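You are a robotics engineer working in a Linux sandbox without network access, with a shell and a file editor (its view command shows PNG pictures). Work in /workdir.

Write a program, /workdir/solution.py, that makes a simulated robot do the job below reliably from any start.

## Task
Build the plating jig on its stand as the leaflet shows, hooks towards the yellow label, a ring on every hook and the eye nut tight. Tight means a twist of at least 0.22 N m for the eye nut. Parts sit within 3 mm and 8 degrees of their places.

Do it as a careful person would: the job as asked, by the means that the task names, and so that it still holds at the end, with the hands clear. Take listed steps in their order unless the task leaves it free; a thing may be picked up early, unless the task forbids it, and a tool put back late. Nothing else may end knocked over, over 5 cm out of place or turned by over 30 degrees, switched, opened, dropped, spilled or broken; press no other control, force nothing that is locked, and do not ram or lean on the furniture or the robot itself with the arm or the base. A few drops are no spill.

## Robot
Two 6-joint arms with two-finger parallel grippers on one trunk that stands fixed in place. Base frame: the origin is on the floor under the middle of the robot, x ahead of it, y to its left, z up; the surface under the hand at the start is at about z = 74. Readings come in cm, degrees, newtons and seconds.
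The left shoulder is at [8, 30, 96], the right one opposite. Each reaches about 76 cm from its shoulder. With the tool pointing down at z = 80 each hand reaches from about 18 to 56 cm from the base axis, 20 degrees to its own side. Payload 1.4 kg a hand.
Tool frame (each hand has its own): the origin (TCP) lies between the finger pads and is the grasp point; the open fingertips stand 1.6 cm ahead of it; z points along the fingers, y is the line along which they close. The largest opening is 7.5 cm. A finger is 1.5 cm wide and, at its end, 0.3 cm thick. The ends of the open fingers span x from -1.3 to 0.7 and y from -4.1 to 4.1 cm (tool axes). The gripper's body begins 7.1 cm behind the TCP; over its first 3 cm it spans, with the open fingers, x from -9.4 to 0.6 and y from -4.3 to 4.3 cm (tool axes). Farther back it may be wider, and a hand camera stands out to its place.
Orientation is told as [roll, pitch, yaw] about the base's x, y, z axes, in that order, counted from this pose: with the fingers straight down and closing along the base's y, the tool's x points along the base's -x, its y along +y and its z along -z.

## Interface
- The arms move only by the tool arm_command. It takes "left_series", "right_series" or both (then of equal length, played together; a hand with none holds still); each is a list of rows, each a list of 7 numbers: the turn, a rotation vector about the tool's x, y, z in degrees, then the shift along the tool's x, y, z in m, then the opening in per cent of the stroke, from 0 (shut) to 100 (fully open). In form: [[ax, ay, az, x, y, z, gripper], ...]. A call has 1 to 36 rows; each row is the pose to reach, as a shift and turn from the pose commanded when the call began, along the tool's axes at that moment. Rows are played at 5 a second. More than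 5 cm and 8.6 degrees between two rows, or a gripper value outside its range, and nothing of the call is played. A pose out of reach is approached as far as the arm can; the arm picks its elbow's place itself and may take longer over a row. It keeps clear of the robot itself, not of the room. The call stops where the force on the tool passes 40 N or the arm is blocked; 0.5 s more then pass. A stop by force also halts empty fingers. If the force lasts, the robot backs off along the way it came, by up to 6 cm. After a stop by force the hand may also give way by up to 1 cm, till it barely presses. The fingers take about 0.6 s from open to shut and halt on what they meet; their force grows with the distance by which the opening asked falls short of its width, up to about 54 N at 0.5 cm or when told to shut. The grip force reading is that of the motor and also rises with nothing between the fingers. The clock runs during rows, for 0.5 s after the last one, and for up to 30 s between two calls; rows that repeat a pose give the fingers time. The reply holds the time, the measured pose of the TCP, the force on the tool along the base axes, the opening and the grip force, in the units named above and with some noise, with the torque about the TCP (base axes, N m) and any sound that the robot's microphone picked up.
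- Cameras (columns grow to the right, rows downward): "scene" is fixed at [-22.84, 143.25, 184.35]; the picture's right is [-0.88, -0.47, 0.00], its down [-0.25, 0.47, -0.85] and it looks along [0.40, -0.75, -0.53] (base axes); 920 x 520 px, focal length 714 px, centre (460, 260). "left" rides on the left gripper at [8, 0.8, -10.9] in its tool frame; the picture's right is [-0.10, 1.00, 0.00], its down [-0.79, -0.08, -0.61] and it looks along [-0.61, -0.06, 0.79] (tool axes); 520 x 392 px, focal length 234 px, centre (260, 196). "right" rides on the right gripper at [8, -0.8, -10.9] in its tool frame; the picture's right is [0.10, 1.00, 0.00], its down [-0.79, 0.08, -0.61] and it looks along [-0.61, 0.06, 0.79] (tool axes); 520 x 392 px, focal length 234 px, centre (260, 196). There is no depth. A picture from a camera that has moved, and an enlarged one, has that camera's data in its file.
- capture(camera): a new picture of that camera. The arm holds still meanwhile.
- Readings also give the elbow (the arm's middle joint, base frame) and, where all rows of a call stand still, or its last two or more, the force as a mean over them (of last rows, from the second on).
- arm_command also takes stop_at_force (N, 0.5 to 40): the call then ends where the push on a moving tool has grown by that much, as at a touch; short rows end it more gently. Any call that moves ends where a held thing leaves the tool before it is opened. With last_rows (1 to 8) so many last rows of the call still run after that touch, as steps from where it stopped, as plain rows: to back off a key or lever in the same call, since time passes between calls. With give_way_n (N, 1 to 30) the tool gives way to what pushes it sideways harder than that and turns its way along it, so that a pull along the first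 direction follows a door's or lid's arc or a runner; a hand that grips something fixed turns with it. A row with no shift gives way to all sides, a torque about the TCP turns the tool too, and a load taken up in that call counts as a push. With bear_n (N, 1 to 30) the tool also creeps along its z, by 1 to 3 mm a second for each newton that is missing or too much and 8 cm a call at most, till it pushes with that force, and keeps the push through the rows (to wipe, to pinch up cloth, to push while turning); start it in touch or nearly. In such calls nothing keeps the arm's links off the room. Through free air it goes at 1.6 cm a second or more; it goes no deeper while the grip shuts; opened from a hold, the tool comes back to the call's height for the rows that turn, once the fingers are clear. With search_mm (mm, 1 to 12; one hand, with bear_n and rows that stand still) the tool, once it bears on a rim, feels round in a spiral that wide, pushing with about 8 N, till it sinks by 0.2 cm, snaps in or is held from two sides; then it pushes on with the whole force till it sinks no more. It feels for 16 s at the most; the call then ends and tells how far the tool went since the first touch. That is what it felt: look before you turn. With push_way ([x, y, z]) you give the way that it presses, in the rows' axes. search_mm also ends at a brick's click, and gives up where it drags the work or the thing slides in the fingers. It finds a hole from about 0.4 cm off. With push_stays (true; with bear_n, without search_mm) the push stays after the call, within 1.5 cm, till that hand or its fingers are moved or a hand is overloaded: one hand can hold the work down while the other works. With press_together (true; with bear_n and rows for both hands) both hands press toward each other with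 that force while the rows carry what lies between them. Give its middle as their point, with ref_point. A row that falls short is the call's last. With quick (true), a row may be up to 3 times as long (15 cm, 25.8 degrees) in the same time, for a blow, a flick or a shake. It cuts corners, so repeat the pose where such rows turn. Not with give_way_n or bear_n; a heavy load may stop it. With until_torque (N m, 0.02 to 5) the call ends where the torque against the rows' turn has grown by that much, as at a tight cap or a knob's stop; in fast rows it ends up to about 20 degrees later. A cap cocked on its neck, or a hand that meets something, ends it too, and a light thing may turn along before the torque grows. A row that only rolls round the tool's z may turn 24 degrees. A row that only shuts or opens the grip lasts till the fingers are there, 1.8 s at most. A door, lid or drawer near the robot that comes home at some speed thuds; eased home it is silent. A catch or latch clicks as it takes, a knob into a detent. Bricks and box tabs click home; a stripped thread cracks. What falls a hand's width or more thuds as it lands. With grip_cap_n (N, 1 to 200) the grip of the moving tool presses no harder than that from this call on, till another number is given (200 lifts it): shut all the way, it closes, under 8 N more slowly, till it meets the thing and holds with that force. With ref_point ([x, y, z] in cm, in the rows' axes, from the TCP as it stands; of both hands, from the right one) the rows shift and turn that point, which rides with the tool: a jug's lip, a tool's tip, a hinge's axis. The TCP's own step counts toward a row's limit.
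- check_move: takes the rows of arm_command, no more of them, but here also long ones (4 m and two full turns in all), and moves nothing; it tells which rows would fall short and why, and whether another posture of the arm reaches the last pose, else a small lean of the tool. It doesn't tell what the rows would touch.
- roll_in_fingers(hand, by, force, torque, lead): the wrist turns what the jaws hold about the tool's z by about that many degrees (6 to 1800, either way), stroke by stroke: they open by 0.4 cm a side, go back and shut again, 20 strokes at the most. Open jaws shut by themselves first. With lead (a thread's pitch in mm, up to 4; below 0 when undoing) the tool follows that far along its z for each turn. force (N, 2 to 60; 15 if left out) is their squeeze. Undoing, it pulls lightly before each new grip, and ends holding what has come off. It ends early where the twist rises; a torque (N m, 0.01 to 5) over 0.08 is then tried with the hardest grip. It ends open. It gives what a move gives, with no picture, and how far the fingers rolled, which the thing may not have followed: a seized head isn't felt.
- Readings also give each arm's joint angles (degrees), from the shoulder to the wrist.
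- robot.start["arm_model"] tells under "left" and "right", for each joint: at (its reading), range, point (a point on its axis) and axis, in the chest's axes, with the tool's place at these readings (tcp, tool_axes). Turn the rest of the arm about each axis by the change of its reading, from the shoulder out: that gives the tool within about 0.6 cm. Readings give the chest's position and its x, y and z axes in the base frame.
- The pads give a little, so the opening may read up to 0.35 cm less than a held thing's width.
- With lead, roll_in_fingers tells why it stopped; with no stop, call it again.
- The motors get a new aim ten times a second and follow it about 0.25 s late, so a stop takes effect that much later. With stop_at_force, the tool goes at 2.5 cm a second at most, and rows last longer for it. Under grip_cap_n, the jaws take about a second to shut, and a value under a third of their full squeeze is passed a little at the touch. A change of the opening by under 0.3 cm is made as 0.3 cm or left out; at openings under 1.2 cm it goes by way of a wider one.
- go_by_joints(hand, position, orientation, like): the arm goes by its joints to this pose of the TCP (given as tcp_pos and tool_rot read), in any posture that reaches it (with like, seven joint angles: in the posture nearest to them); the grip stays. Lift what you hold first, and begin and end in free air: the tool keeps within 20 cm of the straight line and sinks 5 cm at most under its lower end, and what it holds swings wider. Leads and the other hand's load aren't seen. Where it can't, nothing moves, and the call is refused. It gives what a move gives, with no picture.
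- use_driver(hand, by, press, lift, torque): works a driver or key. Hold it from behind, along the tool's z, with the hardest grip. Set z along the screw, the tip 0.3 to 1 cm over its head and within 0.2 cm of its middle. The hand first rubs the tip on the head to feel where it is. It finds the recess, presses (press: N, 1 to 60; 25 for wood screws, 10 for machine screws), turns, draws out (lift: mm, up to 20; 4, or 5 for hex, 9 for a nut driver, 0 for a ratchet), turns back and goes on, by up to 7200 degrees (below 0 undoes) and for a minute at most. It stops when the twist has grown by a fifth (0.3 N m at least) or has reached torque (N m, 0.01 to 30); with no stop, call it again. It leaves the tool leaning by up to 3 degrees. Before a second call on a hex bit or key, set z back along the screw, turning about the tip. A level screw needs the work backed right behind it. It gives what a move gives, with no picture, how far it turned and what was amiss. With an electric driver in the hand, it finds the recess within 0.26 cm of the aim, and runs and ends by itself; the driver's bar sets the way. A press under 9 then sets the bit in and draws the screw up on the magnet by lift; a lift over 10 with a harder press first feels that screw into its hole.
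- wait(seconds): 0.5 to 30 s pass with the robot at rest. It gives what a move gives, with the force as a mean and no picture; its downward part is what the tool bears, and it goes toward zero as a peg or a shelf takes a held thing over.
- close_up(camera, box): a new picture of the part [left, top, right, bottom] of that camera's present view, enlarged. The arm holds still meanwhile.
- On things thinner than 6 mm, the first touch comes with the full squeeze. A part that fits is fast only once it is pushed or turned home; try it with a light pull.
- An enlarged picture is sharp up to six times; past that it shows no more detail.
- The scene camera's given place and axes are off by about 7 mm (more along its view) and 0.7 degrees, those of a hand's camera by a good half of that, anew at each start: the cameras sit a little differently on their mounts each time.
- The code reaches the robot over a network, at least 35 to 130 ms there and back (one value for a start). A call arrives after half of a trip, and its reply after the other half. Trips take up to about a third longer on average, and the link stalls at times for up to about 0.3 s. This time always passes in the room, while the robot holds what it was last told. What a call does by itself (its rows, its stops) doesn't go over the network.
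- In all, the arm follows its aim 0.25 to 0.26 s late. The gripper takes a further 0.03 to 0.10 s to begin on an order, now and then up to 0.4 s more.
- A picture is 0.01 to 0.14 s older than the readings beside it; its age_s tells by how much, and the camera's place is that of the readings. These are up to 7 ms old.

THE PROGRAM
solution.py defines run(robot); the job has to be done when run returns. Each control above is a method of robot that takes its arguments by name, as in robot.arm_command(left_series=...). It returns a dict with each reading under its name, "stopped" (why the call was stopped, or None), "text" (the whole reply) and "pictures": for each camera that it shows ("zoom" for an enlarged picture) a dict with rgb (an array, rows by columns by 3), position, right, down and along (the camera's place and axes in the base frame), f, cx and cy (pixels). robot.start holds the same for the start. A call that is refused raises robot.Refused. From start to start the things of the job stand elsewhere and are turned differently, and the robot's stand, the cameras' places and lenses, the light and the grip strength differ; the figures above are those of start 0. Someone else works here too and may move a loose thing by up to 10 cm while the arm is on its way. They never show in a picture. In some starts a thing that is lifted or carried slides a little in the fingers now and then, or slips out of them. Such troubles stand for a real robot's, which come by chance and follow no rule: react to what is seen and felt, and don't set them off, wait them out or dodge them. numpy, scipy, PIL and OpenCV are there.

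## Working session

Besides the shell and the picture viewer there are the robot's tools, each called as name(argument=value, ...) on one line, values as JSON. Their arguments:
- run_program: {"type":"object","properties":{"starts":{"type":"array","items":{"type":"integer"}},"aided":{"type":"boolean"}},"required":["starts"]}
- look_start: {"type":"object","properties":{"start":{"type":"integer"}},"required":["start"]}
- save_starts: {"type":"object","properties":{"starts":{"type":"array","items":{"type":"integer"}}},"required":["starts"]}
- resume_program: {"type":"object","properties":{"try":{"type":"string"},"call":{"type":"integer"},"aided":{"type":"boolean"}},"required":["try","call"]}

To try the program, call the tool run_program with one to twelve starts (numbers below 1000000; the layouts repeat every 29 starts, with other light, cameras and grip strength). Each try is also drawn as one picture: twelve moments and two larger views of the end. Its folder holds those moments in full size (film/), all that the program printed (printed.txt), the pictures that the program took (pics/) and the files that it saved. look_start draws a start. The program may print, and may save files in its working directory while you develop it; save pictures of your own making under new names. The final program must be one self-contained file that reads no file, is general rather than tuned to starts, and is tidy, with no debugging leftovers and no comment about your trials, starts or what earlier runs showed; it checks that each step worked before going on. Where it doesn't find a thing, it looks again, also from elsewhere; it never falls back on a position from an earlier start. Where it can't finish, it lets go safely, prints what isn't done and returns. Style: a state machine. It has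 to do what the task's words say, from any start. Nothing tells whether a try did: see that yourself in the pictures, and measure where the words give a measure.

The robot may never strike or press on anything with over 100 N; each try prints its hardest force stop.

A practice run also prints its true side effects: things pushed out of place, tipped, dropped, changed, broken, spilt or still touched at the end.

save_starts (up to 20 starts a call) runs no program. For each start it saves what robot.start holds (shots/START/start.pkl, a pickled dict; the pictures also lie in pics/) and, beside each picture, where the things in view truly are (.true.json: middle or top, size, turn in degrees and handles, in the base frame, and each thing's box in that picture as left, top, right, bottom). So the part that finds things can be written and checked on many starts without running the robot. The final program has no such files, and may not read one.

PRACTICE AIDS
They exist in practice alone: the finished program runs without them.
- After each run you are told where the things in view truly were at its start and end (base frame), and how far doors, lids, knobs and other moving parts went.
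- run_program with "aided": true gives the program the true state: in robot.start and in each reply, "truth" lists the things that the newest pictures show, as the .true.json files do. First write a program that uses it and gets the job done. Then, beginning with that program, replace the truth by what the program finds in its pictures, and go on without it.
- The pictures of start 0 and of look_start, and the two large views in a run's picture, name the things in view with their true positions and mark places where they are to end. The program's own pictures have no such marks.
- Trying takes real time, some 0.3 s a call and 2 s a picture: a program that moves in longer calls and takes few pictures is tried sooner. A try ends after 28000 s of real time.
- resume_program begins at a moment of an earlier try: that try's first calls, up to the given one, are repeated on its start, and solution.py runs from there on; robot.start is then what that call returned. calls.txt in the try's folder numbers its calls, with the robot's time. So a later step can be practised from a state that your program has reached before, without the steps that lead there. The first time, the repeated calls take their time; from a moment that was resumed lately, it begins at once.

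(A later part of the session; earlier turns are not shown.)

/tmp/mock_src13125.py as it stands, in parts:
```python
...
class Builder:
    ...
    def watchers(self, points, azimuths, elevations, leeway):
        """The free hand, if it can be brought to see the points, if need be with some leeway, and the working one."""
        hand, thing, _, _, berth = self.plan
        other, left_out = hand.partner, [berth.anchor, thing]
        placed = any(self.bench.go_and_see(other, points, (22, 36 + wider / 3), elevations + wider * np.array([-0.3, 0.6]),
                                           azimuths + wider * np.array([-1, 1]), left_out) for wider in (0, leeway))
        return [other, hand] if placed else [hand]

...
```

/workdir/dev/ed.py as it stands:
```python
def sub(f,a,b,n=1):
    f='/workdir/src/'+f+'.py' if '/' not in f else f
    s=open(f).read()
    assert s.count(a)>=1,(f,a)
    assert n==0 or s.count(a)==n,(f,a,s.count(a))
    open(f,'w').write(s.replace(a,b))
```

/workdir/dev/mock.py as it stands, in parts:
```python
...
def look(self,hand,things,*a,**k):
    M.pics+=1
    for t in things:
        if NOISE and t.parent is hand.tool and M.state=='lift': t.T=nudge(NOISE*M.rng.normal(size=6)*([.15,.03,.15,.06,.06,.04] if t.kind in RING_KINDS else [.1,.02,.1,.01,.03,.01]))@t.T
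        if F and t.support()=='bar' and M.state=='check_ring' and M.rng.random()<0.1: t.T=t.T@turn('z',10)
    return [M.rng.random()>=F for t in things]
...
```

```bash
cd /workdir; cat src/f_plan.py; cat /tmp/m14.txt
```

```text
# ---------------------------------------------------------------- grasps, places and plans

STAND_OFF, LIFT = 4.0, 3.0
WIDE_GAPE, NUT_PILOT = 5.4, 0.65
THREAD_LEAD, THREAD_TRAVEL = 0.16, 1120
NUT_SEAT = STUD_FOOT + WASHER_HEIGHT
Hold = namedtuple("Hold", "pose width cost lifts shallow", defaults=(True, False))
Plan = namedtuple("Plan", "hand thing grasp hold berth")
Swing = namedtuple("Swing", "hand pitch middle half flat")


def hold(point, azimuth, pitch, spot, width, cost=0.0, lifts=True, roll=0.0):
    """A grasp, in the thing's frame, that brings a spot (x, z) of the tool to the point."""
    return Hold(shift(*point) @ pointing(azimuth, pitch, roll) @ shift(-spot[0], 0, -spot[1]), width, cost, lifts)


def low_tip(pitch):
    """The spot of the fingertip that comes nearest to the table."""
    return 0.6 * np.clip(pitch / 30, -0.9, 1), 1.6


def bar_holds():
    """By the hub from the hooks' side, to build with; by the hub otherwise, to turn; by an arm or hook, to drag."""
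    holds = [hold((-0.55 * side, 0, 0.25 + 1.17 * math.sin(math.radians(pitch))), 90 - 90 * side, pitch,
                  (-0.55, 1.6), 2.8, 0.2) for side in (1, -1) for pitch in (30, 44, 47, 50, 53)]
    for azimuth in (90, -90):
        holds += [hold((0, 0, 0.3), azimuth, pitch, low_tip(pitch), 2.8) for pitch in (0, 15, 30, 45)]
        holds += [hold((0, y, 0.3), azimuth, pitch, low_tip(pitch), 1.04, 0.5, False)
                  for y in (-9.5, -6.5, 6.5, 9.5) for pitch in (15, 30, 45)]
        holds += [hold((0, math.copysign(10, -azimuth), 0.3), azimuth + skew, pitch, low_tip(pitch), 1.04, cost, False)
                  for skew, pitch, cost in ((0, 50, 1), (14, 45, 3), (-14, 45, 3), (27, 42, 5), (-27, 42, 5))]
    holds += [each._replace(pose=shift(z=HUB_HEIGHT) @ turn("x", 180) @ each.pose) for each in holds if each.lifts]
    pinches = [(-2.6, 0.05, 35, 0, 1), (-2.6, 0.05, 50, 0, 1), (-3.1, 0.25, 52, 0, 2)]
    pinches += [(-2.9, 0.3, 55, sign * roll, roll / 8) for roll in (15, 25) for sign in (1, -1)]
    return holds + [hold((x, y, z), 0, pitch, low_tip(pitch), 0.56, cost, False, roll)
                    for y in HOOK_PLACES for x, z, pitch, roll, cost in pinches]


def nut_holds():
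    """By the eye, flat or across; by the collar, for a nut that has toppled."""
    holds = [hold((0, 0, EYE_CENTRE), azimuth, pitch, (0, 0.2), width, cost)
             for azimuth, width, cost in ((90, 0.7, 0), (0, 3.4, 1.5))
             for pitch in (-45, -35, -20, 0, 12, 25, 40, 48, 54, 57)]
    return holds + [hold((0, 0, 0.9), azimuth, pitch, (0, 1.1), 2.4, 2.5)
                    for azimuth in (0, 90) for pitch in (52, 58, 64)]


def ring_holds(kind):
    """Pinches of the wire: skewed about it, leaning along it, and more or less deep between the fingers."""
    line, thickness, _ = SHAPES[kind].wire
    places = (-1.4, -0.7, 0, 0.7, 1.4) if kind == "triangle ring" else (0,)
    upright = itertools.product(places, range(-45, 46, 15), range(-60, 61, 20), (0.75, 1.0))
    skewed = itertools.product((0,), (-90, -75, -60, 60, 75, 90), (-45, -25, 0, 25, 45), (0.9, 1.35))
    holds = []
    for along, twist, lean, depth in itertools.chain(upright, skewed):
        T = (turn("x", 180) @ shift(0, along, -line[:, 2].min()) @ turn("y", twist) @ pointing(90, lean)
             @ shift(0.1, 0, -depth))
        if hand_shape(2 * thickness + 0.35).distance(carry(inverse(T), line)).min() > thickness - 0.02:
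            cost = (twist / 60) ** 2 + (lean / 110) ** 2 + 1.2 * (depth - 0.75)
            holds.append(Hold(T, 2 * thickness, cost, shallow=depth > 1.2))
    return holds


HOLDS = {
    "tube": [hold((0, 0, z), 0, pitch, (0, 0.9), 2.8, pitch < 0)
             for pitch in (-35, 0, 25, 45, 52, 58, 64) for z in (1.0, 1.5)],
    "bar": bar_holds(),
    "washer": [hold((0, 0, -WASHER_HEIGHT / 2), 0, pitch, low_tip(pitch), 2.8, abs(pitch) / 100)
               for pitch in (-30, 0, 20, 35, 42, 50, 55)],
    "nut": nut_holds(),
    **{kind: ring_holds(kind) for kind in RING_KINDS},
}


@lru_cache(maxsize=None)
def symmetries(kind):
    """Turns after which a thing looks the same."""
    if kind in RING_KINDS:
        spins, flip = turn("x", np.arange(0, 360, 120 if kind == "triangle ring" else 15)), turn("z", 180)
    elif kind in ("tube", "washer"):
        spins, flip = turn("z", np.arange(0, 360, 12)), turn("x", 180)
    else:
        return turn("z", [0, 180] if kind == "nut" else [0])
    return np.concatenate([spins, spins @ flip])


class Berth:
    """A place for a thing on an anchor (None: the table), the poses that will do there, and the way in.

    The way is a list of moves of the goal in the anchor's frame, from the stand-off to where the hand lets go.
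    A part that is lost within the catchment, along x and y, may have dropped into the berth.
    """

    catchment = (2.2, 3.5)

    def __init__(self, kind, anchor, rest, way, slack):
        self.kind, self.anchor, self.rest, self.way, self.slack = kind, anchor, rest, way, slack
        self.goals, self.costs, self.thing = rest @ symmetries(kind), 0.0, None

    def base(self):
        return np.eye(4) if self.anchor is None else self.anchor.world()

    def place(self):
        return self.base() @ self.rest


class PostBerth(Berth):
    """A place on the post, at a level above the table; entry is the rise at which the part clears the stud."""

    catchment = (10.0, 10.0)

    def __init__(self, kind, stand, level):
        self.entry = STUD_TOP - level
        way = shift(z=np.r_[self.entry + 1.8, np.linspace(self.entry, 0, int(self.entry / 5) + 2)])
        super().__init__(kind, stand, shift(z=level - SHAPES[kind].corners[0, 2]), way,
                         spread(0.05, 0.05, 0.1, 1.5, 1.5, 2.5))


class NutBerth(PostBerth):
    """Where the nut starts on the thread: so that it comes tight with its eye about edge-on to the shoulder."""

    def __init__(self, stand, shoulder):
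        super().__init__("nut", stand, STUD_TOP - NUT_PILOT)
        facing, offsets = azimuth_of(-carry(inverse(stand.world()), shoulder)), np.arange(-25, 26, 5)
        self.goals = self.rest @ turn("z", facing + THREAD_TRAVEL + 80 + np.r_[offsets, offsets + 180])
        self.costs, self.slack = np.tile(offsets / 20, 2) ** 2, spread(0.03, 0.03, 0.2, 0.7, 0.7, 15)


class HookBerth(Berth):
    """A ring's place on a hook; the ring may come in swung a little about the hook's dip.

    It is let go just above its place: the least pressure on a hook tilts the bar, which shakes as it falls back.
    """

    def __init__(self, kind, bar, place):
        line, thickness, _ = SHAPES[kind].wire
        drop, gap = (2.0, 0.55) if kind == "triangle ring" else (math.sqrt((line[0, 1] - thickness) ** 2 - 0.08), 0.3)
        way = shift([-3.3, -2.0, -1.1, 0, 0], 0, [drop + 0.72, drop + 0.72, drop + 0.68, drop + 0.1, gap])
        self.dip, swings = shift(DIP_X, place, DIP_Z), np.array([0, -7, 7, -14, 14])
        super().__init__(kind, bar, self.dip @ shift(z=-drop), way, spread(0.25, 0.1, 0.08, 4, 3, 8))
        self.goals = ((self.dip @ turn("y", swings) @ shift(z=-drop))[:, None] @ symmetries(kind)).reshape(-1, 4, 4)
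        self.costs = np.repeat((swings / 11) ** 2, len(symmetries(kind)))


def post_berths(stand, shoulder):
    """The places on the post, from the bottom up."""
    berths, level = [], PLATE_TOP
    for kind in ("tube", "bar") * 3 + ("washer",):
        berths.append(PostBerth(kind, stand, level))
        level += np.ptp(SHAPES[kind].corners[:, 2])
    return berths + [NutBerth(stand, shoulder)]


def table_berth(kind, rest, way=shift(z=[LIFT, 0.05])):
    return Berth(kind, None, rest, way, in_own_axes(ON_TABLE + LEVEL, pose(rest[:3, :3], (0, 0, 0))))


def lift_for(thing):
    """How far a thing is raised once it is gripped."""
    return {"hand": 0.0, "bar": 0.5}.get(thing.support(), LIFT)


class Planner:
    """Rates grasps by the joints' spare travel and the room round the hand; below zero means impossible.

    So that a step that failed is tried another way, a whim above zero rates the holds partly by chance, and postures
    in which an arm has failed twice are shunned.
    """

    def __init__(self, bench):
        self.bench, self.whim, self.failures = bench, 0.0, []

    def rate(self, hand, stages, costs, left_out=()):
        """Score of each candidate; a stage holds their tool poses and openings at one moment."""
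        least_spare, least_room = (3, 0.2) if hand.load is None else (1, 0.05)
        alive, spare, joints = np.flatnonzero(np.isfinite(costs)), np.full(len(costs), 25.0), []
        failures = np.reshape([angles for each, angles in self.failures if each is hand], (-1, 6))
        for tools, _ in stages:
            joints.append(np.zeros((len(costs), 6)))
            joints[-1][alive], left = hand.solve(tools[alive])
            spare[alive] = np.minimum(spare[alive], left)
            alive = alive[(spare[alive] > least_spare) & ((cdist(joints[-1][alive], failures) < 15).sum(1) < 2)]
        ease = 15 + 1.5 * np.sqrt(np.maximum(spare, 0) / 25) - costs
        alive = alive[np.argsort(-ease[alive] + RANDOM.uniform(0, 1, len(alive)))][:700]
        room = np.full(len(costs), 1.5)
        for (_, openings), angles in zip(stages, joints):
            if len(alive):
                found = self.bench.clearance(hand, angles[alive], openings[alive], left_out, alone=True)
                room[alive] = np.minimum(room[alive], found)
                alive = alive[room[alive] > least_room]
        score = np.full(len(costs), -np.inf)
        score[alive] = ease[alive] + 1.2 * np.log(room[alive])
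        return score

    def picks(self, hand, thing, T, wanted=True, dragging=False):
        """For each hold, the score of the best way to take the thing at T, and that grasp."""
        holds = HOLDS[thing.kind]
        grasps = symmetries(thing.kind) @ np.array([hold.pose for hold in holds])[:, None]
        tools = (shift(z=0.4 * thing.propped) @ T @ grasps).reshape(-1, 4, 4)
        apt = np.array([(hold.lifts or dragging) and (thing.parent is None or not hold.shallow) for hold in holds])
        costs = [hold.cost for hold in holds] + RANDOM.uniform(0, self.whim, len(holds))
        costs, widths = (np.repeat(each, grasps.shape[1])
                         for each in (np.where(apt & wanted, costs, np.inf), [hold.width for hold in holds]))
        stages = [(tools @ shift(z=-STAND_OFF * share), widths + GAPE) for share in (0, 0.5, 1)]
        stages += [(tools, widths + 0.7), (shift(z=0 if dragging else lift_for(thing)) @ tools, widths)]
        score = self.rate(hand, stages, costs, [thing]).reshape(len(holds), -1)
        return score.max(1), grasps[np.arange(len(holds)), score.argmax(1)]

    def places(self, hand, berth, holds, wanted=True, left_out=()):
        """For each hold, the score of the best way into the berth, and that goal."""
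        goals = (berth.goals @ np.array([hold.pose for hold in holds])[:, None]).reshape(-1, 4, 4)
        widths = np.repeat([hold.width for hold in holds], len(berth.goals))
        costs = np.where(wanted, np.zeros(len(holds)), np.inf)[:, None] + berth.costs + np.zeros(len(berth.goals))
        way = berth.base() @ berth.way
        last = way[-1] @ goals
        stages = [(last, widths + LET_GO)] + [(move @ goals, widths) for move in way[::-1]]
        stages.append((last @ shift(z=-STAND_OFF), widths + LET_GO))
        score = self.rate(hand, stages, costs.ravel(), left_out).reshape(len(holds), -1)
        return score.max(1), berth.goals[score.argmax(1)]

    def deliver(self, hand, berths):
        """The best of the berths for what a hand holds, and the goal there; None if it can reach none."""
        held = [hand.hold._replace(pose=inverse(hand.load.T))]
        options = [(*self.places(hand, berth, held), berth) for berth in berths]
        options = [(score[0], berth, goals[0]) for score, goals, berth in options if score[0] > 0]
        return max(options, key=lambda option: option[0])[1:] if options else None

    def later_picks(self, hand, thing, T, wanted=True):
        """The scores that the holds will have once the jig stands."""
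        self.bench.foreseen = [(JIG, stand.world()) for stand in self.bench.all_of("stand")]
        scores = self.picks(hand, thing, T, wanted)[0]
        self.bench.foreseen = []
        return scores

    def hemmed_in(self, thing):
        """Whether neither hand could lift the thing once the jig stands."""
        return not any(np.isfinite(self.later_picks(hand, thing, thing.world())).any() for hand in self.bench.hands)

    def clearing_plans(self, parts):
        """Plans that take a part off another on which it has fallen."""
        def overlap(lifted, other):
            balls, T = load_balls(lifted.kind), inverse(other.world()) @ shift(z=[0.8, 1.6, 2.4]) @ lifted.world()
            return max((balls[:, 3] - other.shape.distance(points)).max() for points in carry(T, balls[:, :3]))

        for upper, lower in itertools.permutations([part for part in parts if part.parent is None], 2):
            if upper.tries["moved"] < 3 and overlap(lower, upper) > max(overlap(upper, lower), 0.3):
                yield self.move(upper, lambda spot: 1)

    def ring_plans(self, rings, berths):
        """Plans, best first and None where there is none, that take one of the rings to a hook or on its way."""
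        yield self.direct(rings, berths)
        yield from (self.fetch(ring, berths[0]) for ring in rings)

    def stack_plans(self, parts, berths):
        """Plans, best first and None where there is none, that lead to a part in the first of the post's berths.

        Parts that the jig would hem in are used first, or are moved out, farthest first, before the next bar goes on.
        """
        kind, berth_for = berths[0].kind, {berth.kind: berth for berth in berths[::-1]}
        hemmed = [part for part in parts if part.kind in berth_for and part.tries["moved"] < 5 and self.hemmed_in(part)]
        first = self.direct([part for part in hemmed if part.kind == kind], berths[:1])
        for part in hemmed[::-1] if kind == "bar" else []:
            if first is None or part is not first.thing:
                yield self.relay(part, berth_for[part.kind]) or self.bring_near(part)
        yield first
        parts = [part for part in parts if part.kind == kind]
        yield self.direct(parts, berths[:1])
        yield from (self.relay(part, berths[0]) for part in parts)
        yield from (self.bring_near(part) for part in parts)

    def direct(self, things, berths):
        """A plan that takes one of the things to one of the berths and leaves good plans for the other berths."""
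        holds = HOLDS[berths[0].kind]
        scores, plans = np.full((len(berths), max(len(things), len(berths))), -100.0), {}
        for hand in self.bench.hands if things else []:
            picks = [self.picks(hand, thing, thing.world()) for thing in things]
            wanted = np.any([np.isfinite(score) for score, _ in picks], 0)
            for row, berth in enumerate(berths if wanted.any() else []):
                placing = self.places(hand, berth, holds, wanted, things if len(things) == 1 else ())[0]
                for column, (picking, grasps) in enumerate(picks):
                    best = np.argmax(picking + placing)
                    if picking[best] + placing[best] > scores[row, column]:
                        scores[row, column] = picking[best] + placing[best]
                        plans[row, column] = Plan(hand, things[column], grasps[best], holds[best], berth)
        pairs = [pair for pair in zip(*linear_sum_assignment(-scores)) if pair in plans]
        return plans[max(pairs, key=scores.__getitem__)] if pairs else None

    def fetch(self, thing, berth):
        """A plan that takes the thing with the best hold there is, whether or not that suits the berth."""
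        options = [(*self.picks(hand, thing, thing.world()), hand) for hand in self.bench.hands]
        score, grasps, hand = max(options, key=lambda option: option[0].max())
        best = score.argmax()
        return Plan(hand, thing, grasps[best], HOLDS[thing.kind][best], berth) if score[best] > 0 else None

    def handover(self, giver, berths):
        """Joint angles at which a hand best holds out its ring, and the plan of the hand that takes it."""
        bench, ring, taker = self.bench, giver.load, giver.partner
        holds = HOLDS[ring.kind]
        ends = np.array([self.places(taker, berth, holds, left_out=[ring])[0] for berth in berths])
        lows, highs = (32, -10, TABLE + 12, -30, 20, -100), (48, 10, TABLE + 30, 100, 100, 100)
        x, y, z, inward, pitch, roll = RANDOM.uniform(lows, highs, (600, 6)).T
        joints, spare = giver.solve(shift(x, y, z) @ pointing(-giver.sign * inward, pitch, roll))
        joints = joints[spare > 12]
        joints, options = joints[bench.clearance(giver, joints, loaded=True, alone=True) > 2.5], []
        for count, angles in enumerate(joints[:40]):
            bench.giver = giver.parts(angles) + [(CAMERA, giver.frames(angles)[-1])]
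            onward = ends.max(0) if count < 25 and np.isfinite(ends).any() else np.zeros(len(holds))
            picking, grasps = self.picks(taker, ring, giver.frames(angles)[-1] @ ring.T, np.isfinite(onward))
            best = np.argmax(picking + onward)
            plan = Plan(taker, ring, grasps[best], holds[best], berths[ends[:, best].argmax()])
            options += [(picking[best] + onward[best], angles, plan)] if picking[best] > 0 else []
            if len(options) >= 6:
                break
        bench.giver = []
        return max(options, key=lambda option: option[0])[1:] if options else None

    def swing(self, nut, flat):
        """The best way to swing a hand round the nut's eye, or None.

        A wide swing allows a quarter turn from any start; a flat one is short and begins flat on the eye.
        """
        eye, half, options = carry(nut.world(), (0, 0, EYE_CENTRE)), 20 if flat else 50, []
        for hand in self.bench.hands:
            middles = (azimuth_of(nut.world()[:, 0]) + np.array([95, -85]) - half if flat else
                       azimuth_of(eye - hand.origin[:3, 3]) + np.arange(-20, 21, 10))
            pitches, middles = (grid.ravel() for grid in np.meshgrid(np.arange(25, 86, 5), middles))
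            tools = [shift(*eye) @ pointing(middles + aside, pitches) for aside in (half, 0, -half)]
            stages = [(T, np.full(len(T), WIDE_GAPE)) for T in tools + [tools[0] @ shift(z=-STAND_OFF)] * flat]
            score = self.rate(hand, stages, np.abs(pitches - 55) / 50, [nut])
            options += [(score.max(), Swing(hand, pitches[score.argmax()], middles[score.argmax()], half, flat))]
        score, swing = max(options, key=lambda option: option[0])
        return swing if score > 0 else None

    def free_spots(self, thing, count, rest=None):
        """Resting poses with room round them, on the part of the table where the parts were seen.

        A bar that lies upside down can be turned only as far as on to its back.
        """
        overturned = thing.kind == "bar" and thing.world()[2, 2] < -0.5
        rest = resting(thing.kind, overturned)[-1] if rest is None else rest
        balls, edges = load_balls(thing.kind), self.bench.edges
        places = RANDOM.uniform([25, -35, -180], [65, 65, 180], (60 * count, 3))
        places = places[np.argsort(np.linalg.norm(places[:, :2] - thing.world()[:2, 3], axis=1)
                                   * RANDOM.uniform(0.3, 1, len(places)))]
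        spots = shift(*places[:, :2].T, TABLE) @ turn("z", places[:, 2]) @ rest
        points = carry(spots, balls[:, :3])
        room = 4 - (points[..., :2] @ edges[:, :2].T + edges[:, 2]).max(2)
        for shape, T in self.bench.solids(thing):
            room = np.minimum(room, shape.distance(carry(inverse(T), points).reshape(-1, 3)).reshape(room.shape))
        return spots[(room - balls[:, 3]).min(1) > 3.0][:count]

    def aside(self, hand):
        """A berth on the table for what a hand holds: in its resting pose if that can be, else as it is held."""
        thing, balls = hand.load, load_balls(hand.load.kind)
        tilted = pose(thing.world()[:3, :3], (0, 0, 0))
        as_held = shift(z=(balls[:, 3] - carry(tilted, balls[:, :3])[:, 2]).max()) @ tilted
        for rest in (None, as_held):
            for spot in self.free_spots(thing, 60, rest):
                berth = table_berth(thing.kind, spot)
                if self.deliver(hand, [berth]):
                    return berth
        return None

    def relay(self, thing, berth):
        """A plan that sets the thing down where a hand can then take it to the berth."""
        hands = self.bench.hands
        ends = [self.places(hand, berth, HOLDS[thing.kind], left_out=[thing])[0] for hand in hands]
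        return self.move(thing, lambda spot: max((self.later_picks(hand, thing, spot, np.isfinite(end)) + end).max()
                                                 for hand, end in zip(hands, ends)))

    def bring_near(self, thing):
        """A plan that sets the thing down where clearly more holds reach it, or else drags it nearer."""
        def holds_at(T):
            return sum(np.isfinite(self.later_picks(hand, thing, T)).sum() for hand in self.bench.hands)

        needed = holds_at(thing.world()) + 2
        return self.move(thing, lambda spot: holds_at(spot) - needed) or self.drag(thing)

    def move(self, thing, worth):
        """A plan that sets the thing down on a free spot whose worth is above zero."""
        holds, hands, options = HOLDS[thing.kind], self.bench.hands, []
        picks = [self.picks(hand, thing, thing.world()) for hand in hands]
        for spot in self.free_spots(thing, 150) if np.isfinite([score for score, _ in picks]).any() else []:
            onward, stop = worth(spot), table_berth(thing.kind, spot)
            for hand, (picking, grasps) in zip(hands, picks) if onward > 0 else []:
                total = picking + self.places(hand, stop, holds, np.isfinite(picking), [thing])[0]
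                best = total.argmax()
                if total[best] > 0:
                    options.append((onward + total[best], Plan(hand, thing, grasps[best], holds[best], stop)))
            if len(options) >= 6:
                break
        return max(options, key=lambda option: option[0])[1] if options else None

    def drag(self, thing):
        """A plan that pulls a far thing along the table towards the robot."""
        holds, T, balls = HOLDS[thing.kind], thing.world(), load_balls(thing.kind)
        for length, aside, hand in itertools.product((12, 7, 4), (0, 25, -25, 50, -50), self.bench.hands):
            picking, grasps = self.picks(hand, thing, T, dragging=True)
            pull = length * turn("z", azimuth_of(hand.origin[:3, 3] - T[:3, 3]) + aside)[:3, 0]
            stop = table_berth(thing.kind, shift(*pull) @ T, shift(*np.outer(-pull, [0.6, 0.3, 0])))
            swept = carry(stop.way @ stop.rest, balls[:, :3]).reshape(-1, 3)
            if min(shape.distance(carry(inverse(place), swept)).min() for shape, place in self.bench.solids(thing)) > 2:
                total = picking + self.places(hand, stop, holds, np.isfinite(picking), [thing])[0]
                if total.max() > 0:
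                    return Plan(hand, thing, grasps[total.argmax()], holds[total.argmax()]._replace(lifts=False), stop)
        return None
```

```bash
cd /workdir; python - <<'E'
import sys
sys.path.insert(0,'/workdir/dev')
from ed import sub
sub('g_job','''        """Looks at the stud and the part over it; says whether both showed."""
''','''        """Looks at the part over the stud; says whether it showed, and the stud or the washer on it."""
''')
sub('g_job','''        watchers = self.watchers(points, azimuths, (8, 35), 25)[::-1]
        return np.array([self.bench.look(each, [berth.anchor, thing], points) for each in watchers], bool).any(0).all()
''','''        washers = [each.thing for each in self.berths if each.kind == "washer" and each.thing is not None]
        seen = np.array([self.bench.look(each, [berth.anchor, *washers, thing], points)
                         for each in self.watchers(points, azimuths, (8, 35), 25)[::-1]], bool)
        return seen[:, :-1].any() and seen[:, -1].any()
''')
E
sleep 60; cat /tmp/m14.txt; ps aux | grep dbg.py | head; cat dev/hooks.py; cat dev/x6.py; cat mk.sh
```

```text
--- 14 [44.5 18.5]
   route reach left None FAIL 3s [  6.6  29.1 129.3  36.9  63.8  58.3] [-30. -45. 120.  72.  90.   0.] [0.7 3. ] [(np.float64(0.7), 'bar', 75), (np.float64(1.1), 'triangle ring', 75)] [(np.float64(8.7), 'trunk', 67), (np.float64(20.8), 'bar', 1)]
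agent    13123  0.0  0.0   7696  3228 ?        S    16:05   0:00 timeout 400 python /tmp/dbg.py 14
agent    13246  0.0  0.0   4320  2684 ?        S    16:08   0:00 grep dbg.py


# ================= practice hooks =================
import pickle, time, os, sys, traceback, types
np.set_printoptions(precision=2, suppress=True, linewidth=200)
class OutOfTime(BaseException): pass
import signal
def _alarm(*a): raise OutOfTime()
try: signal.signal(signal.SIGVTALRM,_alarm);signal.setitimer(signal.ITIMER_VIRTUAL,900)
except Exception: pass
class Dev: limit=1500; n=0; calls=0; t=0; pend=None; verbose=True; log=None; stop=None
def six(T): return step_of(T)*[1,1,1,57.296,57.296,57.296]
def say(*a):
    if Dev.log is None: Dev.log=open('log.txt','w')
    print(f'[{Dev.t:.0f}s c{Dev.calls}]',*a,flush=True,file=Dev.log)
_print=print
def print(*a,**k):
    if 'file' not in k: say('!!',*a);_print(f'[{Dev.t:.0f}s]',*a,flush=True)
    else: _print(*a,**k)
class Spy:
    def __init__(s,robot): s.r=robot;s.start=robot.start;s.Refused=robot.Refused
    def __getstate__(s): return {}
    def __getattr__(s,name):
        if name.startswith('__') or name=='r': raise AttributeError(name)
        f=getattr(s.r,name)
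        def call(**kw):
            if Dev.t>Dev.limit or Dev.calls>Dev.limit*1.2 or time.process_time()>900: raise OutOfTime()
            r=f(**kw);Dev.calls+=1;Dev.t=r.get('time',Dev.t)
            if r.get('truth') and r.get('pictures'): pickle.dump((Dev.calls,Dev.t,getattr(Dev,'state',''),r['truth']),open('truths.pkl','ab'))
            if getattr(Dev,'watch',0) and name=='arm_command':
                pickle.dump((Dev.calls,Dev.t,getattr(Dev,'state',''),s.r.capture(camera='scene').get('truth')),open('truths.pkl','ab'))
            if r.get('stopped'): say('STOPPED',r['stopped'])
            for line in r.get('text','').split('\n'):
                if any(w in line.lower() for w in('sound','heard','microphone','out of reach')): say('  >>',line)
            return r
        return call
def flush_picture():
    if Dev.pend is None: return
    view,name,marks=Dev.pend;Dev.pend=None
    im=np.ascontiguousarray(view.rgb[:,:,::-1].astype(np.uint8))
    for px,col in marks:
        for p in px: cv2.rectangle(im,(int(p[0]),int(p[1])),(int(p[0]),int(p[1])+1),col,-1)
    cv2.imwrite(name,np.ascontiguousarray(im[::-1,::-1]),[1,88])
_picture=Hand.picture
def picture(self,box=None):
    flush_picture();v=_picture(self,box);Dev.n+=1;v.n=Dev.n;v.side=self.side;v.call=Dev.calls;Dev.pend=(v,f'o{Dev.n:03d}.jpg',[]);return v
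Hand.picture=picture
_fit=Bench.fit
def fit(self,view,thing,*a,**k):
    if self.surveyed and getattr(Dev,'keep',0):
        view.refresh();T=thing.world()
        pickle.dump(dict(call=view.call,n=view.n,kind=thing.kind,camera=view.camera,cast=view.cast,T=T,prior=self.belief.relative(thing,view.frame,T[:3,3])[1],slack=thing.slack,
            things=[(t.kind,t.world()) for t in self.things if t is not thing and not t.lost],hands=[(h.width,h.frames(h.joints)) for h in self.hands],held=any(h.load is thing for h in self.hands)),open('fits.pkl','ab'))
    r=_fit(self,view,thing,*a,**k);f=thing.last_fit
    if r is not None:
        if Dev.pend and Dev.pend[0] is view:
            view.refresh();Dev.pend[2].append((view.project(outline(view,thing.shape,thing.world(),self.hiders(thing),7)[0]),(255,0,255) if r else (0,0,255)))
    if Dev.verbose and (self.surveyed or (thing.kind not in RING_KINDS and r is not None)): say(f'  p{view.n} {view.side[0]} f{view.focal:.0f} {thing.kind} {"ok" if r else "NO"} q{f.quality:.2f} n{f.count} s{f.surprise:.0f}',f.step*[1,1,1,57.3,57.3,57.3])
    return r
Bench.fit=fit
_steer=Hand.steer
def steer(self,goals,free=True,**o):
    before=self.joints.copy();r=_steer(self,goals,free,**o);T=self.frames(goals[-1])[-1]
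    pickle.dump(dict(side=self.side,call=Dev.calls,state=getattr(Dev,'state',''),ran=r,free=free,goals=np.array(goals),before=before,aim=self.aim.copy(),reading=self.reading.copy(),joints=self.joints.copy(),heading=self.heading.copy(),lag=self.lag.copy(),
        load=self.load and (self.load.kind,self.load.T),ft=self.reply[self.side+'_ft_force']+self.reply[self.side+'_wrist_torque']),open('moves.pkl','ab'))
    say(f'  mv {self.side[0]} {len(goals)} at',self.pose()[:3,3],'miss',self.miss(T),f'{apart(self.pose(),T)[1]:.1f} F',self.reply[self.side+'_ft_force'],'w',self.width,self.reply[self.side+'_grasp_force']);return r
Hand.steer=steer
_grip=Hand.grip
def grip(self,*a,**k):
    r=_grip(self,*a,**k);say('  grip',a,r,self.reply[self.side+'_grasp_force']);return r
Hand.grip=grip
def report(bench):
    for t in bench.things:
        if t.kind not in RING_KINDS: say(t.kind,six(t.world()),'LOST'*t.lost)
    for h in bench.hands: say(h.side,h.linkage.offsets,six(h.base.T),'lag',h.lag.T.ravel(),'cast',h.cast)
def checkpoint(b,name):
    m=types.ModuleType(__name__);m.__dict__.update(globals());old=sys.modules.get(__name__);sys.modules[__name__]=m
    for h in b.bench.hands: h.reply={k:v for k,v in h.reply.items() if k!='pictures'}
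    pickle.dump((b,Dev.calls,Dev.n),open(name,'wb'))
    if old is not None: sys.modules[__name__]=old
class Unp(pickle.Unpickler):
    def find_class(s,mod,name): return globals()[name] if name in globals() and not mod.startswith(('numpy','scipy','builtins','collections')) else super().find_class(mod,name)
def restore(name,robot):
    b,Dev.calls,Dev.n=Unp(open(name,'rb')).load()
    for h in b.bench.hands: h.robot=robot
    for t in b.bench.things: t.shape=SHAPES[t.kind]
    return b
def traced(name):
    f=getattr(Builder,name)
    def g(self):
        say(f'== {name}',f'cpu {time.process_time():.0f}');Dev.state=name
        if name in('choose',):
            checkpoint(self,f'ck{Dev.calls:04d}.pkl')
            if not getattr(Dev,'rep',0): Dev.rep=1;report(self.bench)
            if getattr(Dev,'only',None): self.berths=[b for k,b in enumerate(self.berths) if k in Dev.only];Dev.only=None
            if Dev.stop and Dev.stop(self): return None
        try: r=f(self)
        except Trouble: raise
        except Exception: print('BUG',traceback.format_exc());raise
        if r is not None and r.__name__=='reach':
            p=self.plan;say('  plan',p.hand.side,p.thing.kind,p.thing.world()[:3,3],'z',(p.thing.world()@p.grasp)[:3,2],'cost %.2f'%p.hold.cost,'w',p.hold.width,'to',(p.berth.base()@p.berth.rest)[:3,3])
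        return r
    g.__name__=name;setattr(Builder,name,g)
for _n in 'survey search choose rethink give_up reach grasp lift pull offer part_hands bring thread slide hang unhook review seat set_down put_aside release check check_ring face_nut wind tighten inspect recover finish'.split():
    if hasattr(Builder,_n): traced(_n)
def final_truth(robot,b):
    out={}
    for cam in ('scene','left','right'):
        t=robot.capture(camera=cam).get('truth')
        if not t: return
        out[cam]=t
    pickle.dump((out,[(t.kind,t.support(),t.world(),t.T,t.lost) for t in b.bench.things]),open('truth.pkl','wb'))
def go(robot,ck=None,state='survey'):
    try:
        robot=Spy(robot);b=Builder(robot) if ck is None else restore(ck,robot)
        if state!='survey': b.survey=getattr(b,state)
        b.run()
        report(b.bench)
        final_truth(robot.r,b)
    except OutOfTime: _print('OUT OF TIME')
    finally: flush_picture()
def run(robot):
    Dev.keep=1;Dev.limit=2000
    go(robot)
#!/bin/bash
cd /workdir; cat src/*.py "$@" > solution.py; python -c "import ast;ast.parse(open('solution.py').read())"
```

```bash
cd /workdir; cat src/a_head.py src/d_hand.py
```

```text
"""Builds the plating jig: tubes, hook bars, rings, washer and eye nut, in the leaflet's order.

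One Kalman filter holds the arms' calibration, the cameras' mounts and the pose of every thing; it is fed by
fitting the things' outlines to pictures. A sampling planner picks hand, grasp and path for each part, and a
state machine takes each part from "find" to "check". Lengths are in cm, angles in degrees unless noted.
"""
import itertools
import math
from collections import Counter, namedtuple
from functools import lru_cache

import cv2
import numpy as np
from scipy.optimize import least_squares, linear_sum_assignment
from scipy.spatial import ConvexHull
from scipy.spatial.distance import cdist
from scipy.spatial.transform import Rotation

TABLE = 74.0
SIDES = {"left": 1.0, "right": -1.0}
RANDOM = np.random.default_rng(0)


class Trouble(Exception):
    """A step did not work out; the state machine decides what comes next."""


class Slip(Trouble):
    """A held part has left the fingers."""


# ---------------------------------------------------------------- poses

def unit(v):
    v = np.asarray(v, float)
    return v / (np.linalg.norm(v, axis=-1, keepdims=True) + 1e-12)


def rotation(vector):
    """Rotation matrix of a rotation vector in radians."""
    return cv2.Rodrigues(np.asarray(vector, float))[0]


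def rotation_vector(R):
    axis = np.array([R[2, 1] - R[1, 2], R[0, 2] - R[2, 0], R[1, 0] - R[0, 1]]) / 2
    sine, cosine = np.linalg.norm(axis), (np.trace(R) - 1) / 2
    if sine < 1e-6:
        return axis if cosine > 0 else cv2.Rodrigues(np.ascontiguousarray(R))[0].ravel()
    return axis * math.atan2(sine, cosine) / sine


def turn(axis, degrees):
    """Pose (or stack of poses) turned about the x, y or z axis."""
    a = np.radians(np.asarray(degrees, float))
    T = np.zeros(a.shape + (4, 4))
    k = "xyz".index(axis)
    i, j = (k + 1) % 3, (k + 2) % 3
    T[..., k, k] = T[..., 3, 3] = 1
    T[..., i, i] = T[..., j, j] = np.cos(a)
    T[..., j, i] = np.sin(a)
    T[..., i, j] = -np.sin(a)
    return T


def shift(x=0.0, y=0.0, z=0.0):
    """Pose (or stack of poses) shifted from the origin."""
    p = np.stack(np.broadcast_arrays(x, y, z), -1)
    T = np.tile(np.eye(4), p.shape[:-1] + (1, 1))
    T[..., :3, 3] = p
    return T


def pose(R, p):
    T = np.eye(4)
    T[:3, :3], T[:3, 3] = R, p
    return T


def inverse(T):
    return np.linalg.inv(T)


def carry(T, points):
    """Points of a frame, seen from its parent."""
    return np.asarray(points, float) @ np.swapaxes(T[..., :3, :3], -1, -2) + (
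        T[:3, 3] if T.ndim == 2 else T[..., None, :3, 3])


def nudge(step):
    """Pose of a small step: three shifts and a rotation vector in radians."""
    return pose(rotation(step[3:]), step[:3])


def step_of(T):
    return np.r_[T[:3, 3], rotation_vector(T[:3, :3])]


def apart(A, B):
    """Distance and angle between two poses."""
    step = step_of(inverse(A) @ B)
    return np.linalg.norm(step[:3]), math.degrees(np.linalg.norm(step[3:]))


def spread(*sigmas):
    """Covariance of a pose from standard deviations: (shift, angle) or three shifts and three angles."""
    s = np.repeat(np.array(sigmas, float), 6 // len(sigmas))
    return np.diag(np.r_[s[:3], np.radians(s[3:])] ** 2)


def ramp(x, low, high):
    return np.clip((x - low) / (high - low), 0, 1)


def azimuth_of(v):
    return math.degrees(math.atan2(v[1], v[0]))


def bearing(sight):
    """Azimuth of a line of sight, and how steeply it looks down."""
    return azimuth_of(sight), -math.degrees(math.asin(unit(sight)[2]))


DOWN = turn("y", 180)


def pointing(azimuth, pitch, roll=0.0):
    """Tool orientation: fingers raised by pitch from straight down, towards the azimuth."""
    return turn("z", azimuth) @ turn("y", -np.asarray(pitch)) @ DOWN @ turn("z", roll)


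# ---------------------------------------------------------------- the arms' kinematics

LIMITS = np.array([[-148, 173], [-88, 118], [2, 175], [-88, 88], [2, 178], [-118, 118]], float)
USABLE = LIMITS + np.array([[1.5, -1.5], [1.5, -1.5], [25, -1.5], [1.5, -1.5], [8, -8], [1.5, -1.5]])
UPPER_ARM, FOREARM, FOREARM_RISE, WRIST, HAND, HAND_OFFSET, SHOULDER = 26.4, 24.5, 6.0, 7.4, 16.63, 4.4, 2.0
JOINT_AXES = (2, 1, 1, 1, 0, 2)


def links(sign, q):
    """Frames of the six joints and of the tool, from the arm's base; sign is 1 on the left."""
    q = np.asarray(q, float)
    base = turn("z", -sign * q[..., 0])
    shoulder = base @ shift(SHOULDER) @ turn("y", q[..., 1])
    elbow = shoulder @ shift(z=UPPER_ARM) @ turn("y", q[..., 2] - 90)
    wrist = elbow @ shift(FOREARM, 0, FOREARM_RISE) @ turn("y", q[..., 3] - 90)
    swing = wrist @ shift(z=-WRIST) @ turn("x", sign * (q[..., 4] - 90))
    roll = swing @ turn("z", sign * q[..., 5])
    return base, shoulder, elbow, wrist, swing, roll, roll @ shift(-HAND_OFFSET, 0, -HAND) @ DOWN


def moments(sign, q, weights):
    """Joint torques in N m that hold up some weights: each a link's number, a point on it, and newtons."""
    frames, torques = links(sign, q), np.zeros(np.shape(q))
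    for link, point, newtons in weights:
        place = (frames[link] @ [*point, 1])[..., :3]
        for k, T in enumerate(frames[:min(link + 1, 6)]):
            torques[..., k] += np.cross(T[..., :3, JOINT_AXES[k]], place - T[..., :3, 3])[..., 2] * newtons / 100
    return torques * [-sign, 1, 1, 1, sign, sign]


def joints_for(sign, T):
    """Joint angles for tool poses in the arm's base, and how many degrees each has to spare."""
    R = T[..., :3, :3]
    V = T[..., :3, 3] - R @ [HAND_OFFSET, 0, HAND]
    azimuth = np.degrees(np.arctan2(V[..., 1], V[..., 0]))
    level = turn("z", -azimuth)[..., :3, :3] @ R
    pitch = np.arctan2(-level[..., 0, 2], -level[..., 2, 2])
    swing = np.degrees(np.arcsin(np.clip(level[..., 1, 2], -1, 1)))
    out = np.hypot(V[..., 0], V[..., 1]) - SHOULDER + WRIST * np.sin(pitch)
    up = V[..., 2] + WRIST * np.cos(pitch)
    fore = math.hypot(FOREARM, FOREARM_RISE)
    cosine = (out ** 2 + up ** 2 - UPPER_ARM ** 2 - fore ** 2) / (2 * UPPER_ARM * fore)
    bend = np.arccos(np.clip(cosine, -1, 1))
    shoulder = np.degrees(np.arctan2(out, up) - np.arctan2(fore * np.sin(bend), UPPER_ARM + fore * np.cos(bend)))
    elbow = np.degrees(bend + math.atan2(FOREARM_RISE, FOREARM))
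    wrist = (np.degrees(pitch) - shoulder - elbow) % 360 - 180
    rest = (turn("x", -swing) @ turn("y", -np.degrees(pitch)))[..., :3, :3] @ level @ DOWN[:3, :3]
    roll = np.degrees(np.arctan2(rest[..., 1, 0], rest[..., 0, 0]))
    q = np.stack([-sign * azimuth, shoulder, elbow, wrist, 90 + sign * swing, sign * roll], -1)
    spare = np.minimum(q - LIMITS[:, 0], LIMITS[:, 1] - q)
    spare[..., 2] = np.minimum(spare[..., 2], (np.degrees(bend) - 14) / 2 - 100 * np.maximum(cosine - 1, 0))
    spare[..., 4] -= 8
    return q, spare


# ---------------------------------------------------------------- moving an arm

STROKE, GAPE, LET_GO = 7.5, 2.0, 1.3
FULL_SQUEEZE, LOOSE_SQUEEZE = 200, 10
PLAY = np.array([0.2, 0.03, 0.05, 0.06, 0.08, 0.18])
SOFTNESS = np.array([0.75, 0.8, 0.75, 5.4, 5.4, 5.4])
FRICTION = np.array([0.62, 0.27, 0.56, 0.81, 0.77, 0.94])
FRICTION_PER_TORQUE = np.array([0, 0.156, 0.11, 0.62, 1.3, 0])
OWN_WEIGHTS = ((2, (0, 0, 0), 7.0), (3, (0, 0, 0), 15.0), (6, (-HAND_OFFSET, 0, -10), 5.0))
LOAD_WEIGHTS = {"bar": 1.66, "nut": 0.6}
RUN_UP = np.array([0.5, 0.7, 0.8, 0.8, 0.7, 0.8])


def pose_from_reading(position, angles):
    roll, pitch, yaw = angles
    return shift(*position) @ turn("z", yaw) @ turn("y", pitch) @ turn("x", roll) @ DOWN


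def camera_from_picture(picture):
    u, _, v = np.linalg.svd(np.array([picture["right"], picture["down"], picture["along"]]).T)
    return pose(u @ v, picture["position"])


def between(A, B, spacing=1.0):
    """Poses on the straight way from A to B, A left out."""
    distance, angle = apart(A, B)
    step, count = step_of(inverse(A) @ B), int(max(distance, angle / 3) / spacing) + 1
    return np.array([A @ nudge(step * k / count) for k in range(1, count + 1)])


class Hand:
    """One arm. Its soft joints trail their aims by sag and friction, so the aims lead by as much.

    For each joint a local bias and the friction's scale are learnt as the arm moves.
    """

    def __init__(self, robot, belief, side):
        start = robot.start
        self.robot, self.belief, self.side, self.sign = robot, belief, side, SIDES[side]
        self.origin = shift(*start["chest position"]) @ shift(6, 30 * self.sign)
        read = pose_from_reading(start[side + "_tcp_pos"], start[side + "_tool_rot"])
        self.reading = joints_for(self.sign, inverse(self.origin) @ read)[0]
        self.joints = self.goal = self.aim = self.reading
        self.heading = np.zeros(6)
        self.lag, self.lag_doubt = np.tile([0.0, 1.0], (6, 1)), np.tile(np.diag([0.15, 0.12]) ** 2, (6, 1, 1))
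        camera = camera_from_picture(start["pictures"][side])
        self.mount = pose((inverse(read) @ camera)[:3, :3], (8.01, 0.784 * self.sign, -10.93))
        self.picture_shift = shift(*(read @ self.mount - camera)[:3, 3])
        self.base = Frame(belief, None, self.origin, spread(0.8, 1.0))
        self.linkage = Linkage(belief, self.base, self.sign, self.joints)
        self.tool = Frame(belief, self.linkage, np.eye(4), self.wobble())
        self.camera = Frame(belief, self.tool, self.mount, spread(0.4, 0.5))
        self.opening = self.width = STROKE
        self.cast, self.wood_seen = np.zeros(3), 0
        self.load = self.hold = self.partner = None
        self.reply, self.adrift, self.first_picture = start, False, start["pictures"][side]

    def wobble(self):
        """Covariance of the part of the tool's pose error that changes with every move."""
        T = self.linkage.world()
        effect = np.kron(np.eye(2), T[:3, :3].T) @ self.linkage.own_effect(T[:3, 3])
        return effect @ effect.T * math.radians(0.16) ** 2 + spread(0.09, 0.15)

    def pose(self):
        return self.tool.world()

    def frames(self, joints):
        """World frames of the links and of the tool at these joint angles."""
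        frames = [self.base.T @ link for link in links(self.sign, joints + self.linkage.offsets)]
        return frames[:-1] + [frames[-1] @ self.tool.T]

    def solve(self, T):
        """Joint angles that truly bring the tool to T, and the degrees by which the tool could still turn."""
        joints, spare = joints_for(self.sign, inverse(self.base.T) @ T @ inverse(self.tool.T))
        joints = joints - self.linkage.offsets
        spare = np.minimum(spare, np.minimum(joints - USABLE[:, 0], USABLE[:, 1] - joints))
        spare[..., [3, 5]] *= np.abs(np.sin(np.radians(joints[..., [4]])))
        return joints, spare.min(-1)

    def lean_to(self, T, start):
        """Joint angles for a pose just out of reach: the tool, or its load, gets to its place but leans a little."""
        point = np.zeros(3) if self.load is None else self.load.T[:3, 3]

        def miss(joints):
            off = inverse(T) @ self.frames(joints)[-1]
            return np.r_[carry(off, point) - point, 3 * rotation_vector(off[:3, :3])]

        found = least_squares(miss, np.clip(start, *USABLE.T), bounds=USABLE.T, ftol=1e-3, max_nfev=25)
        if np.linalg.norm(found.fun[:3]) > 0.5 or np.linalg.norm(found.fun[3:]) > 3 * math.radians(15):
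            raise Trouble("a pose is out of reach")
        return found.x

    def parts(self, joints=None):
        """Shapes and poses of the hand and the arm."""
        frames = self.frames(self.joints if joints is None else joints)
        return [(hand_shape(round(self.width, 1)), frames[-1])] + [(s, frames[k]) for k, s in LINK_SHAPES.items()]

    def bulk(self):
        """Generous balls round the arm, for the other one to keep out of: centres and radii."""
        frames = self.frames(self.joints)
        groups = [(frames[-1], np.array([(0, 0, -1, 5.0), (-4.4, 0, -7, 8.0), (-4.4, 0, -16, 4.5), (8, 0, -12, 3.0)])),
                  (frames[1], np.array([(0, 0, 0, 6.0), (0, 0, 7, 5.0)]))]
        groups += [(frames[k], balls) for k, balls in ARM_BALLS.items()]
        return np.vstack([np.c_[carry(T, balls[:, :3]), balls[:, 3] + 2.0] for T, balls in groups])

    def take_pose(self, read):
        reading = joints_for(self.sign, inverse(self.origin) @ read)[0]
        moved = np.linalg.norm(reading - self.reading)
        self.joints, self.reading = np.clip(self.joints, reading - PLAY, reading + PLAY), reading
        self.linkage.read(self.joints)
        if moved > 0.25:
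            self.belief.fade(self.tool, math.exp(-moved / 25) * (1 - 0.15 * min(moved / 2, 1)), self.wobble())

    def take(self, reply):
        self.reply, self.width = reply, reply[self.side + "_grip_width"]
        self.take_pose(pose_from_reading(reply[self.side + "_tcp_pos"], reply[self.side + "_tool_rot"]))

    def picture(self, box=None):
        reply = self.robot.capture(camera=self.side) if box is None else self.robot.close_up(camera=self.side, box=box)
        picture = reply["pictures"][self.side if box is None else "zoom"]
        self.take_pose(self.picture_shift @ camera_from_picture(picture) @ inverse(self.mount))
        return View(picture, self.camera, self.cast)

    def order(self, control, **arguments):
        """Calls the robot; a stop makes the measured poses the aims of both arms. Says whether there was none."""
        try:
            reply = getattr(self.robot, control)(**arguments)
        except self.robot.Refused as refusal:
            raise Trouble(f"a move was refused: {refusal}") from refusal
        for hand in (self, self.partner):
            hand.take(reply)
            if reply["stopped"]:
                hand.lose_aim()
        return not reply["stopped"]

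    def lose_aim(self):
        self.aim, self.heading, self.adrift = self.reading.copy(), np.zeros(6), True

    def play(self, aims, **options):
        """Plays joint aims as rows; says whether they all ran."""
        poses = list(links(self.sign, np.vstack([self.aim, aims]))[-1])
        rows = poses[:1]
        for T in poses[1:]:
            distance, angle = apart(rows[-1], T)
            rows += [T] if distance < 4.8 and angle < 8.2 else list(between(rows[-1], T, 2.5))
        ran = True
        for first in range(0, len(rows) - 1, 36):
            steps = [step_of(inverse(rows[first]) @ T) for T in rows[first + 1:first + 37]]
            series = [[*np.degrees(step[3:]).tolist(), *(step[:3] / 100).tolist(), self.opening / STROKE * 100]
                      for step in steps]
            ran = self.order("arm_command", **{self.side + "_series": series}, **options)
            self.aim, fell_short = joints_for(self.sign, rows[first + len(steps)])[0], "out of reach" in self.reply["text"]
            self.adrift |= fell_short
            if not ran or fell_short and np.abs(self.aim - self.reading).max() > 3:
                self.lose_aim()
                ran = False
                break
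        for hand in (self, self.partner):
            hand.check_load()
        return ran

    def anchor(self):
        """After a stop the commanded pose is known only roughly; this sets it to the present pose."""
        position, angles, joints = (self.reply[self.side + key] for key in ("_tcp_pos", "_tool_rot", "_joint angles"))
        try:
            if self.order("go_by_joints", hand=self.side, position=position, orientation=angles, like=joints):
                self.aim = joints_for(self.sign, inverse(self.origin) @ pose_from_reading(position, angles))[0]
        except Trouble as trouble:
            print(f"anchoring the {self.side} arm: {trouble}")
        self.adrift, self.heading = False, np.zeros(6)

    def check_load(self):
        left_the_tool = f"({self.side} hand): the held thing left" in (self.reply["stopped"] or "")
        if self.load is not None and (self.width < 0.08 or left_the_tool):
            thing, self.load = self.load, None
            thing.lose(thing.world())
            self.grip(self.hold.width + LET_GO, 3)
            raise Slip(f"the {thing.kind} slipped out")

    def schedule(self, path, pace):
        """Joint goals, one a row, that start and end gently; pace 1 is about 17 cm a second."""
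        path = np.vstack([np.linspace(a, b, int(np.abs(b - a).max() / 3) + 2)[:-1] for a, b in zip(path, path[1:])]
                         + [path[-1:]])
        tools = links(self.sign, path)[-1]
        spans = [max(d / 3.5, a / 6.5) for d, a in map(apart, tools, tools[1:])]
        clock = np.r_[0, np.cumsum(np.maximum(spans, np.abs(np.diff(path, axis=0)).max(1) / 7))]
        count = int(clock[-1] / pace + 2.3 * min(1.0, math.sqrt(clock[-1] / pace))) + 1
        speeds = np.minimum(np.minimum(np.arange(count) + 1, count - np.arange(count) - 0.4) / 3, 1)
        return np.array([np.interp(np.cumsum(speeds) / speeds.sum() * clock[-1], clock, q) for q in path.T]).T

    def steer(self, goals, free=True, press=0.0, **options):
        """Plays joint goals, pressing down with so many newtons. Only free moves teach the lags."""
        weight, centre = (0.0, np.zeros(3)) if self.load is None else (
            LOAD_WEIGHTS.get(self.load.kind, 0.2), self.load.T[:3, 3])
        own, extra = (moments(self.sign, goals, each) for each in (OWN_WEIGHTS, [(6, centre, weight - press)]))
        sags, bands = SOFTNESS * (extra + 0.04 * own), FRICTION + FRICTION_PER_TORQUE * np.abs(own + extra)
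        self.goal, before, keep = goals[-1], self.joints, math.exp(-np.linalg.norm(goals[-1] - self.joints) / 30)
        self.lag[:, 0] *= keep
        self.lag_doubt = self.lag_doubt * np.outer([keep, 1], [keep, 1]) + np.diag([0.15 ** 2 * (1 - keep ** 2), 1e-5])
        aims, turned_at = [], before
        for goal, sag, band in zip(goals, sags, bands):
            moving = np.abs(goal - turned_at) > 0.1
            self.heading = np.where(moving, np.sign(goal - turned_at), self.heading)
            turned_at = np.where(moving, goal, turned_at)
            aims.append(goal + sag + self.lag[:, 0] + self.heading * band * self.lag[:, 1])
        ran = self.play(np.clip(aims + aims[-1:], LIMITS[:, 0] + 0.5, LIMITS[:, 1] - 0.5), **options)
        slid = np.minimum(np.abs(self.joints - before), np.abs(goals[-1] - goals[-5:][0]) / 0.7) > RUN_UP
        for k in np.flatnonzero(slid) if ran and free else []:
            self.learn_lag(k, np.array([1, self.heading[k] * bands[-1, k]]), self.aim[k] - self.joints[k] - sags[-1, k])
        return ran

    def learn_lag(self, joint, row, lag):
        doubt = self.lag_doubt[joint]
        gain = doubt @ row / (row @ doubt @ row + 0.18 ** 2)
        self.lag[joint] += gain * np.clip(lag - row @ self.lag[joint], -0.6, 0.6)
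        doubt -= np.outer(gain, row @ doubt)

    def follow(self, path, pace=1.0, free=True, **options):
        if self.adrift:
            self.anchor()
        return self.steer(self.schedule(np.vstack([self.joints, path]), pace), free, **options)

    def path_through(self, poses):
        path, spare = self.solve(np.asarray(poses))
        for k in np.flatnonzero(spare < 0):
            path[k] = self.lean_to(poses[k], path[k - 1] if k else self.joints)
        return path

    def trace(self, poses, pace=0.5, free=True, **options):
        return self.follow(self.path_through(poses), pace, free, **options)

    def line(self, T, pace=0.5, free=True, **options):
        return self.trace(between(self.pose(), T), pace, free, **options)

    def miss(self, T):
        return self.pose()[:3, 3] - T[:3, 3]

    def settle(self, T, away, tolerances, attempts=2):
        """While T is missed, backs off and comes again with every joint sliding, so that the lags repeat."""
        for attempt in range(attempts):
            if np.linalg.norm(self.miss(T) / tolerances) < 1 + 0.25 * attempt:
                return
            goal, back = self.path_through([T, shift(*away) @ T])
            back -= goal
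            back = np.where(np.abs(back) > RUN_UP, back, np.copysign(RUN_UP, back + 0.1))
            self.steer(goal + np.array([0.7, 1, 1, 1, 0.7, 0.4, 0.15, 0, 0])[:, None] * back, free=False)
            self.lag[:, 0] += 0.7 * np.clip(goal - self.joints, -0.6, 0.6)

    def stir_round(self, T, radius, press):
        """Presses down at T while circling and wagging, so that the load finds its way in."""
        phase = np.arange(14) * math.pi / 3.5
        size = radius * np.minimum(np.arange(14) + 1, 14 - np.arange(14)).clip(0, 3) / 3
        centre = shift(*self.load.world()[:3, 3])
        wag = centre @ turn("z", 8 * size * np.sin(0.6 * phase)) @ inverse(centre)
        poses = shift(size * np.cos(phase), size * np.sin(phase)) @ wag @ T
        self.steer(self.path_through([*poses, T]), free=False, press=press)

    def grip(self, opening, rows=2, squeeze=FULL_SQUEEZE):
        self.opening = opening
        self.play([self.aim] * rows, grip_cap_n=squeeze)
        return self.width
```

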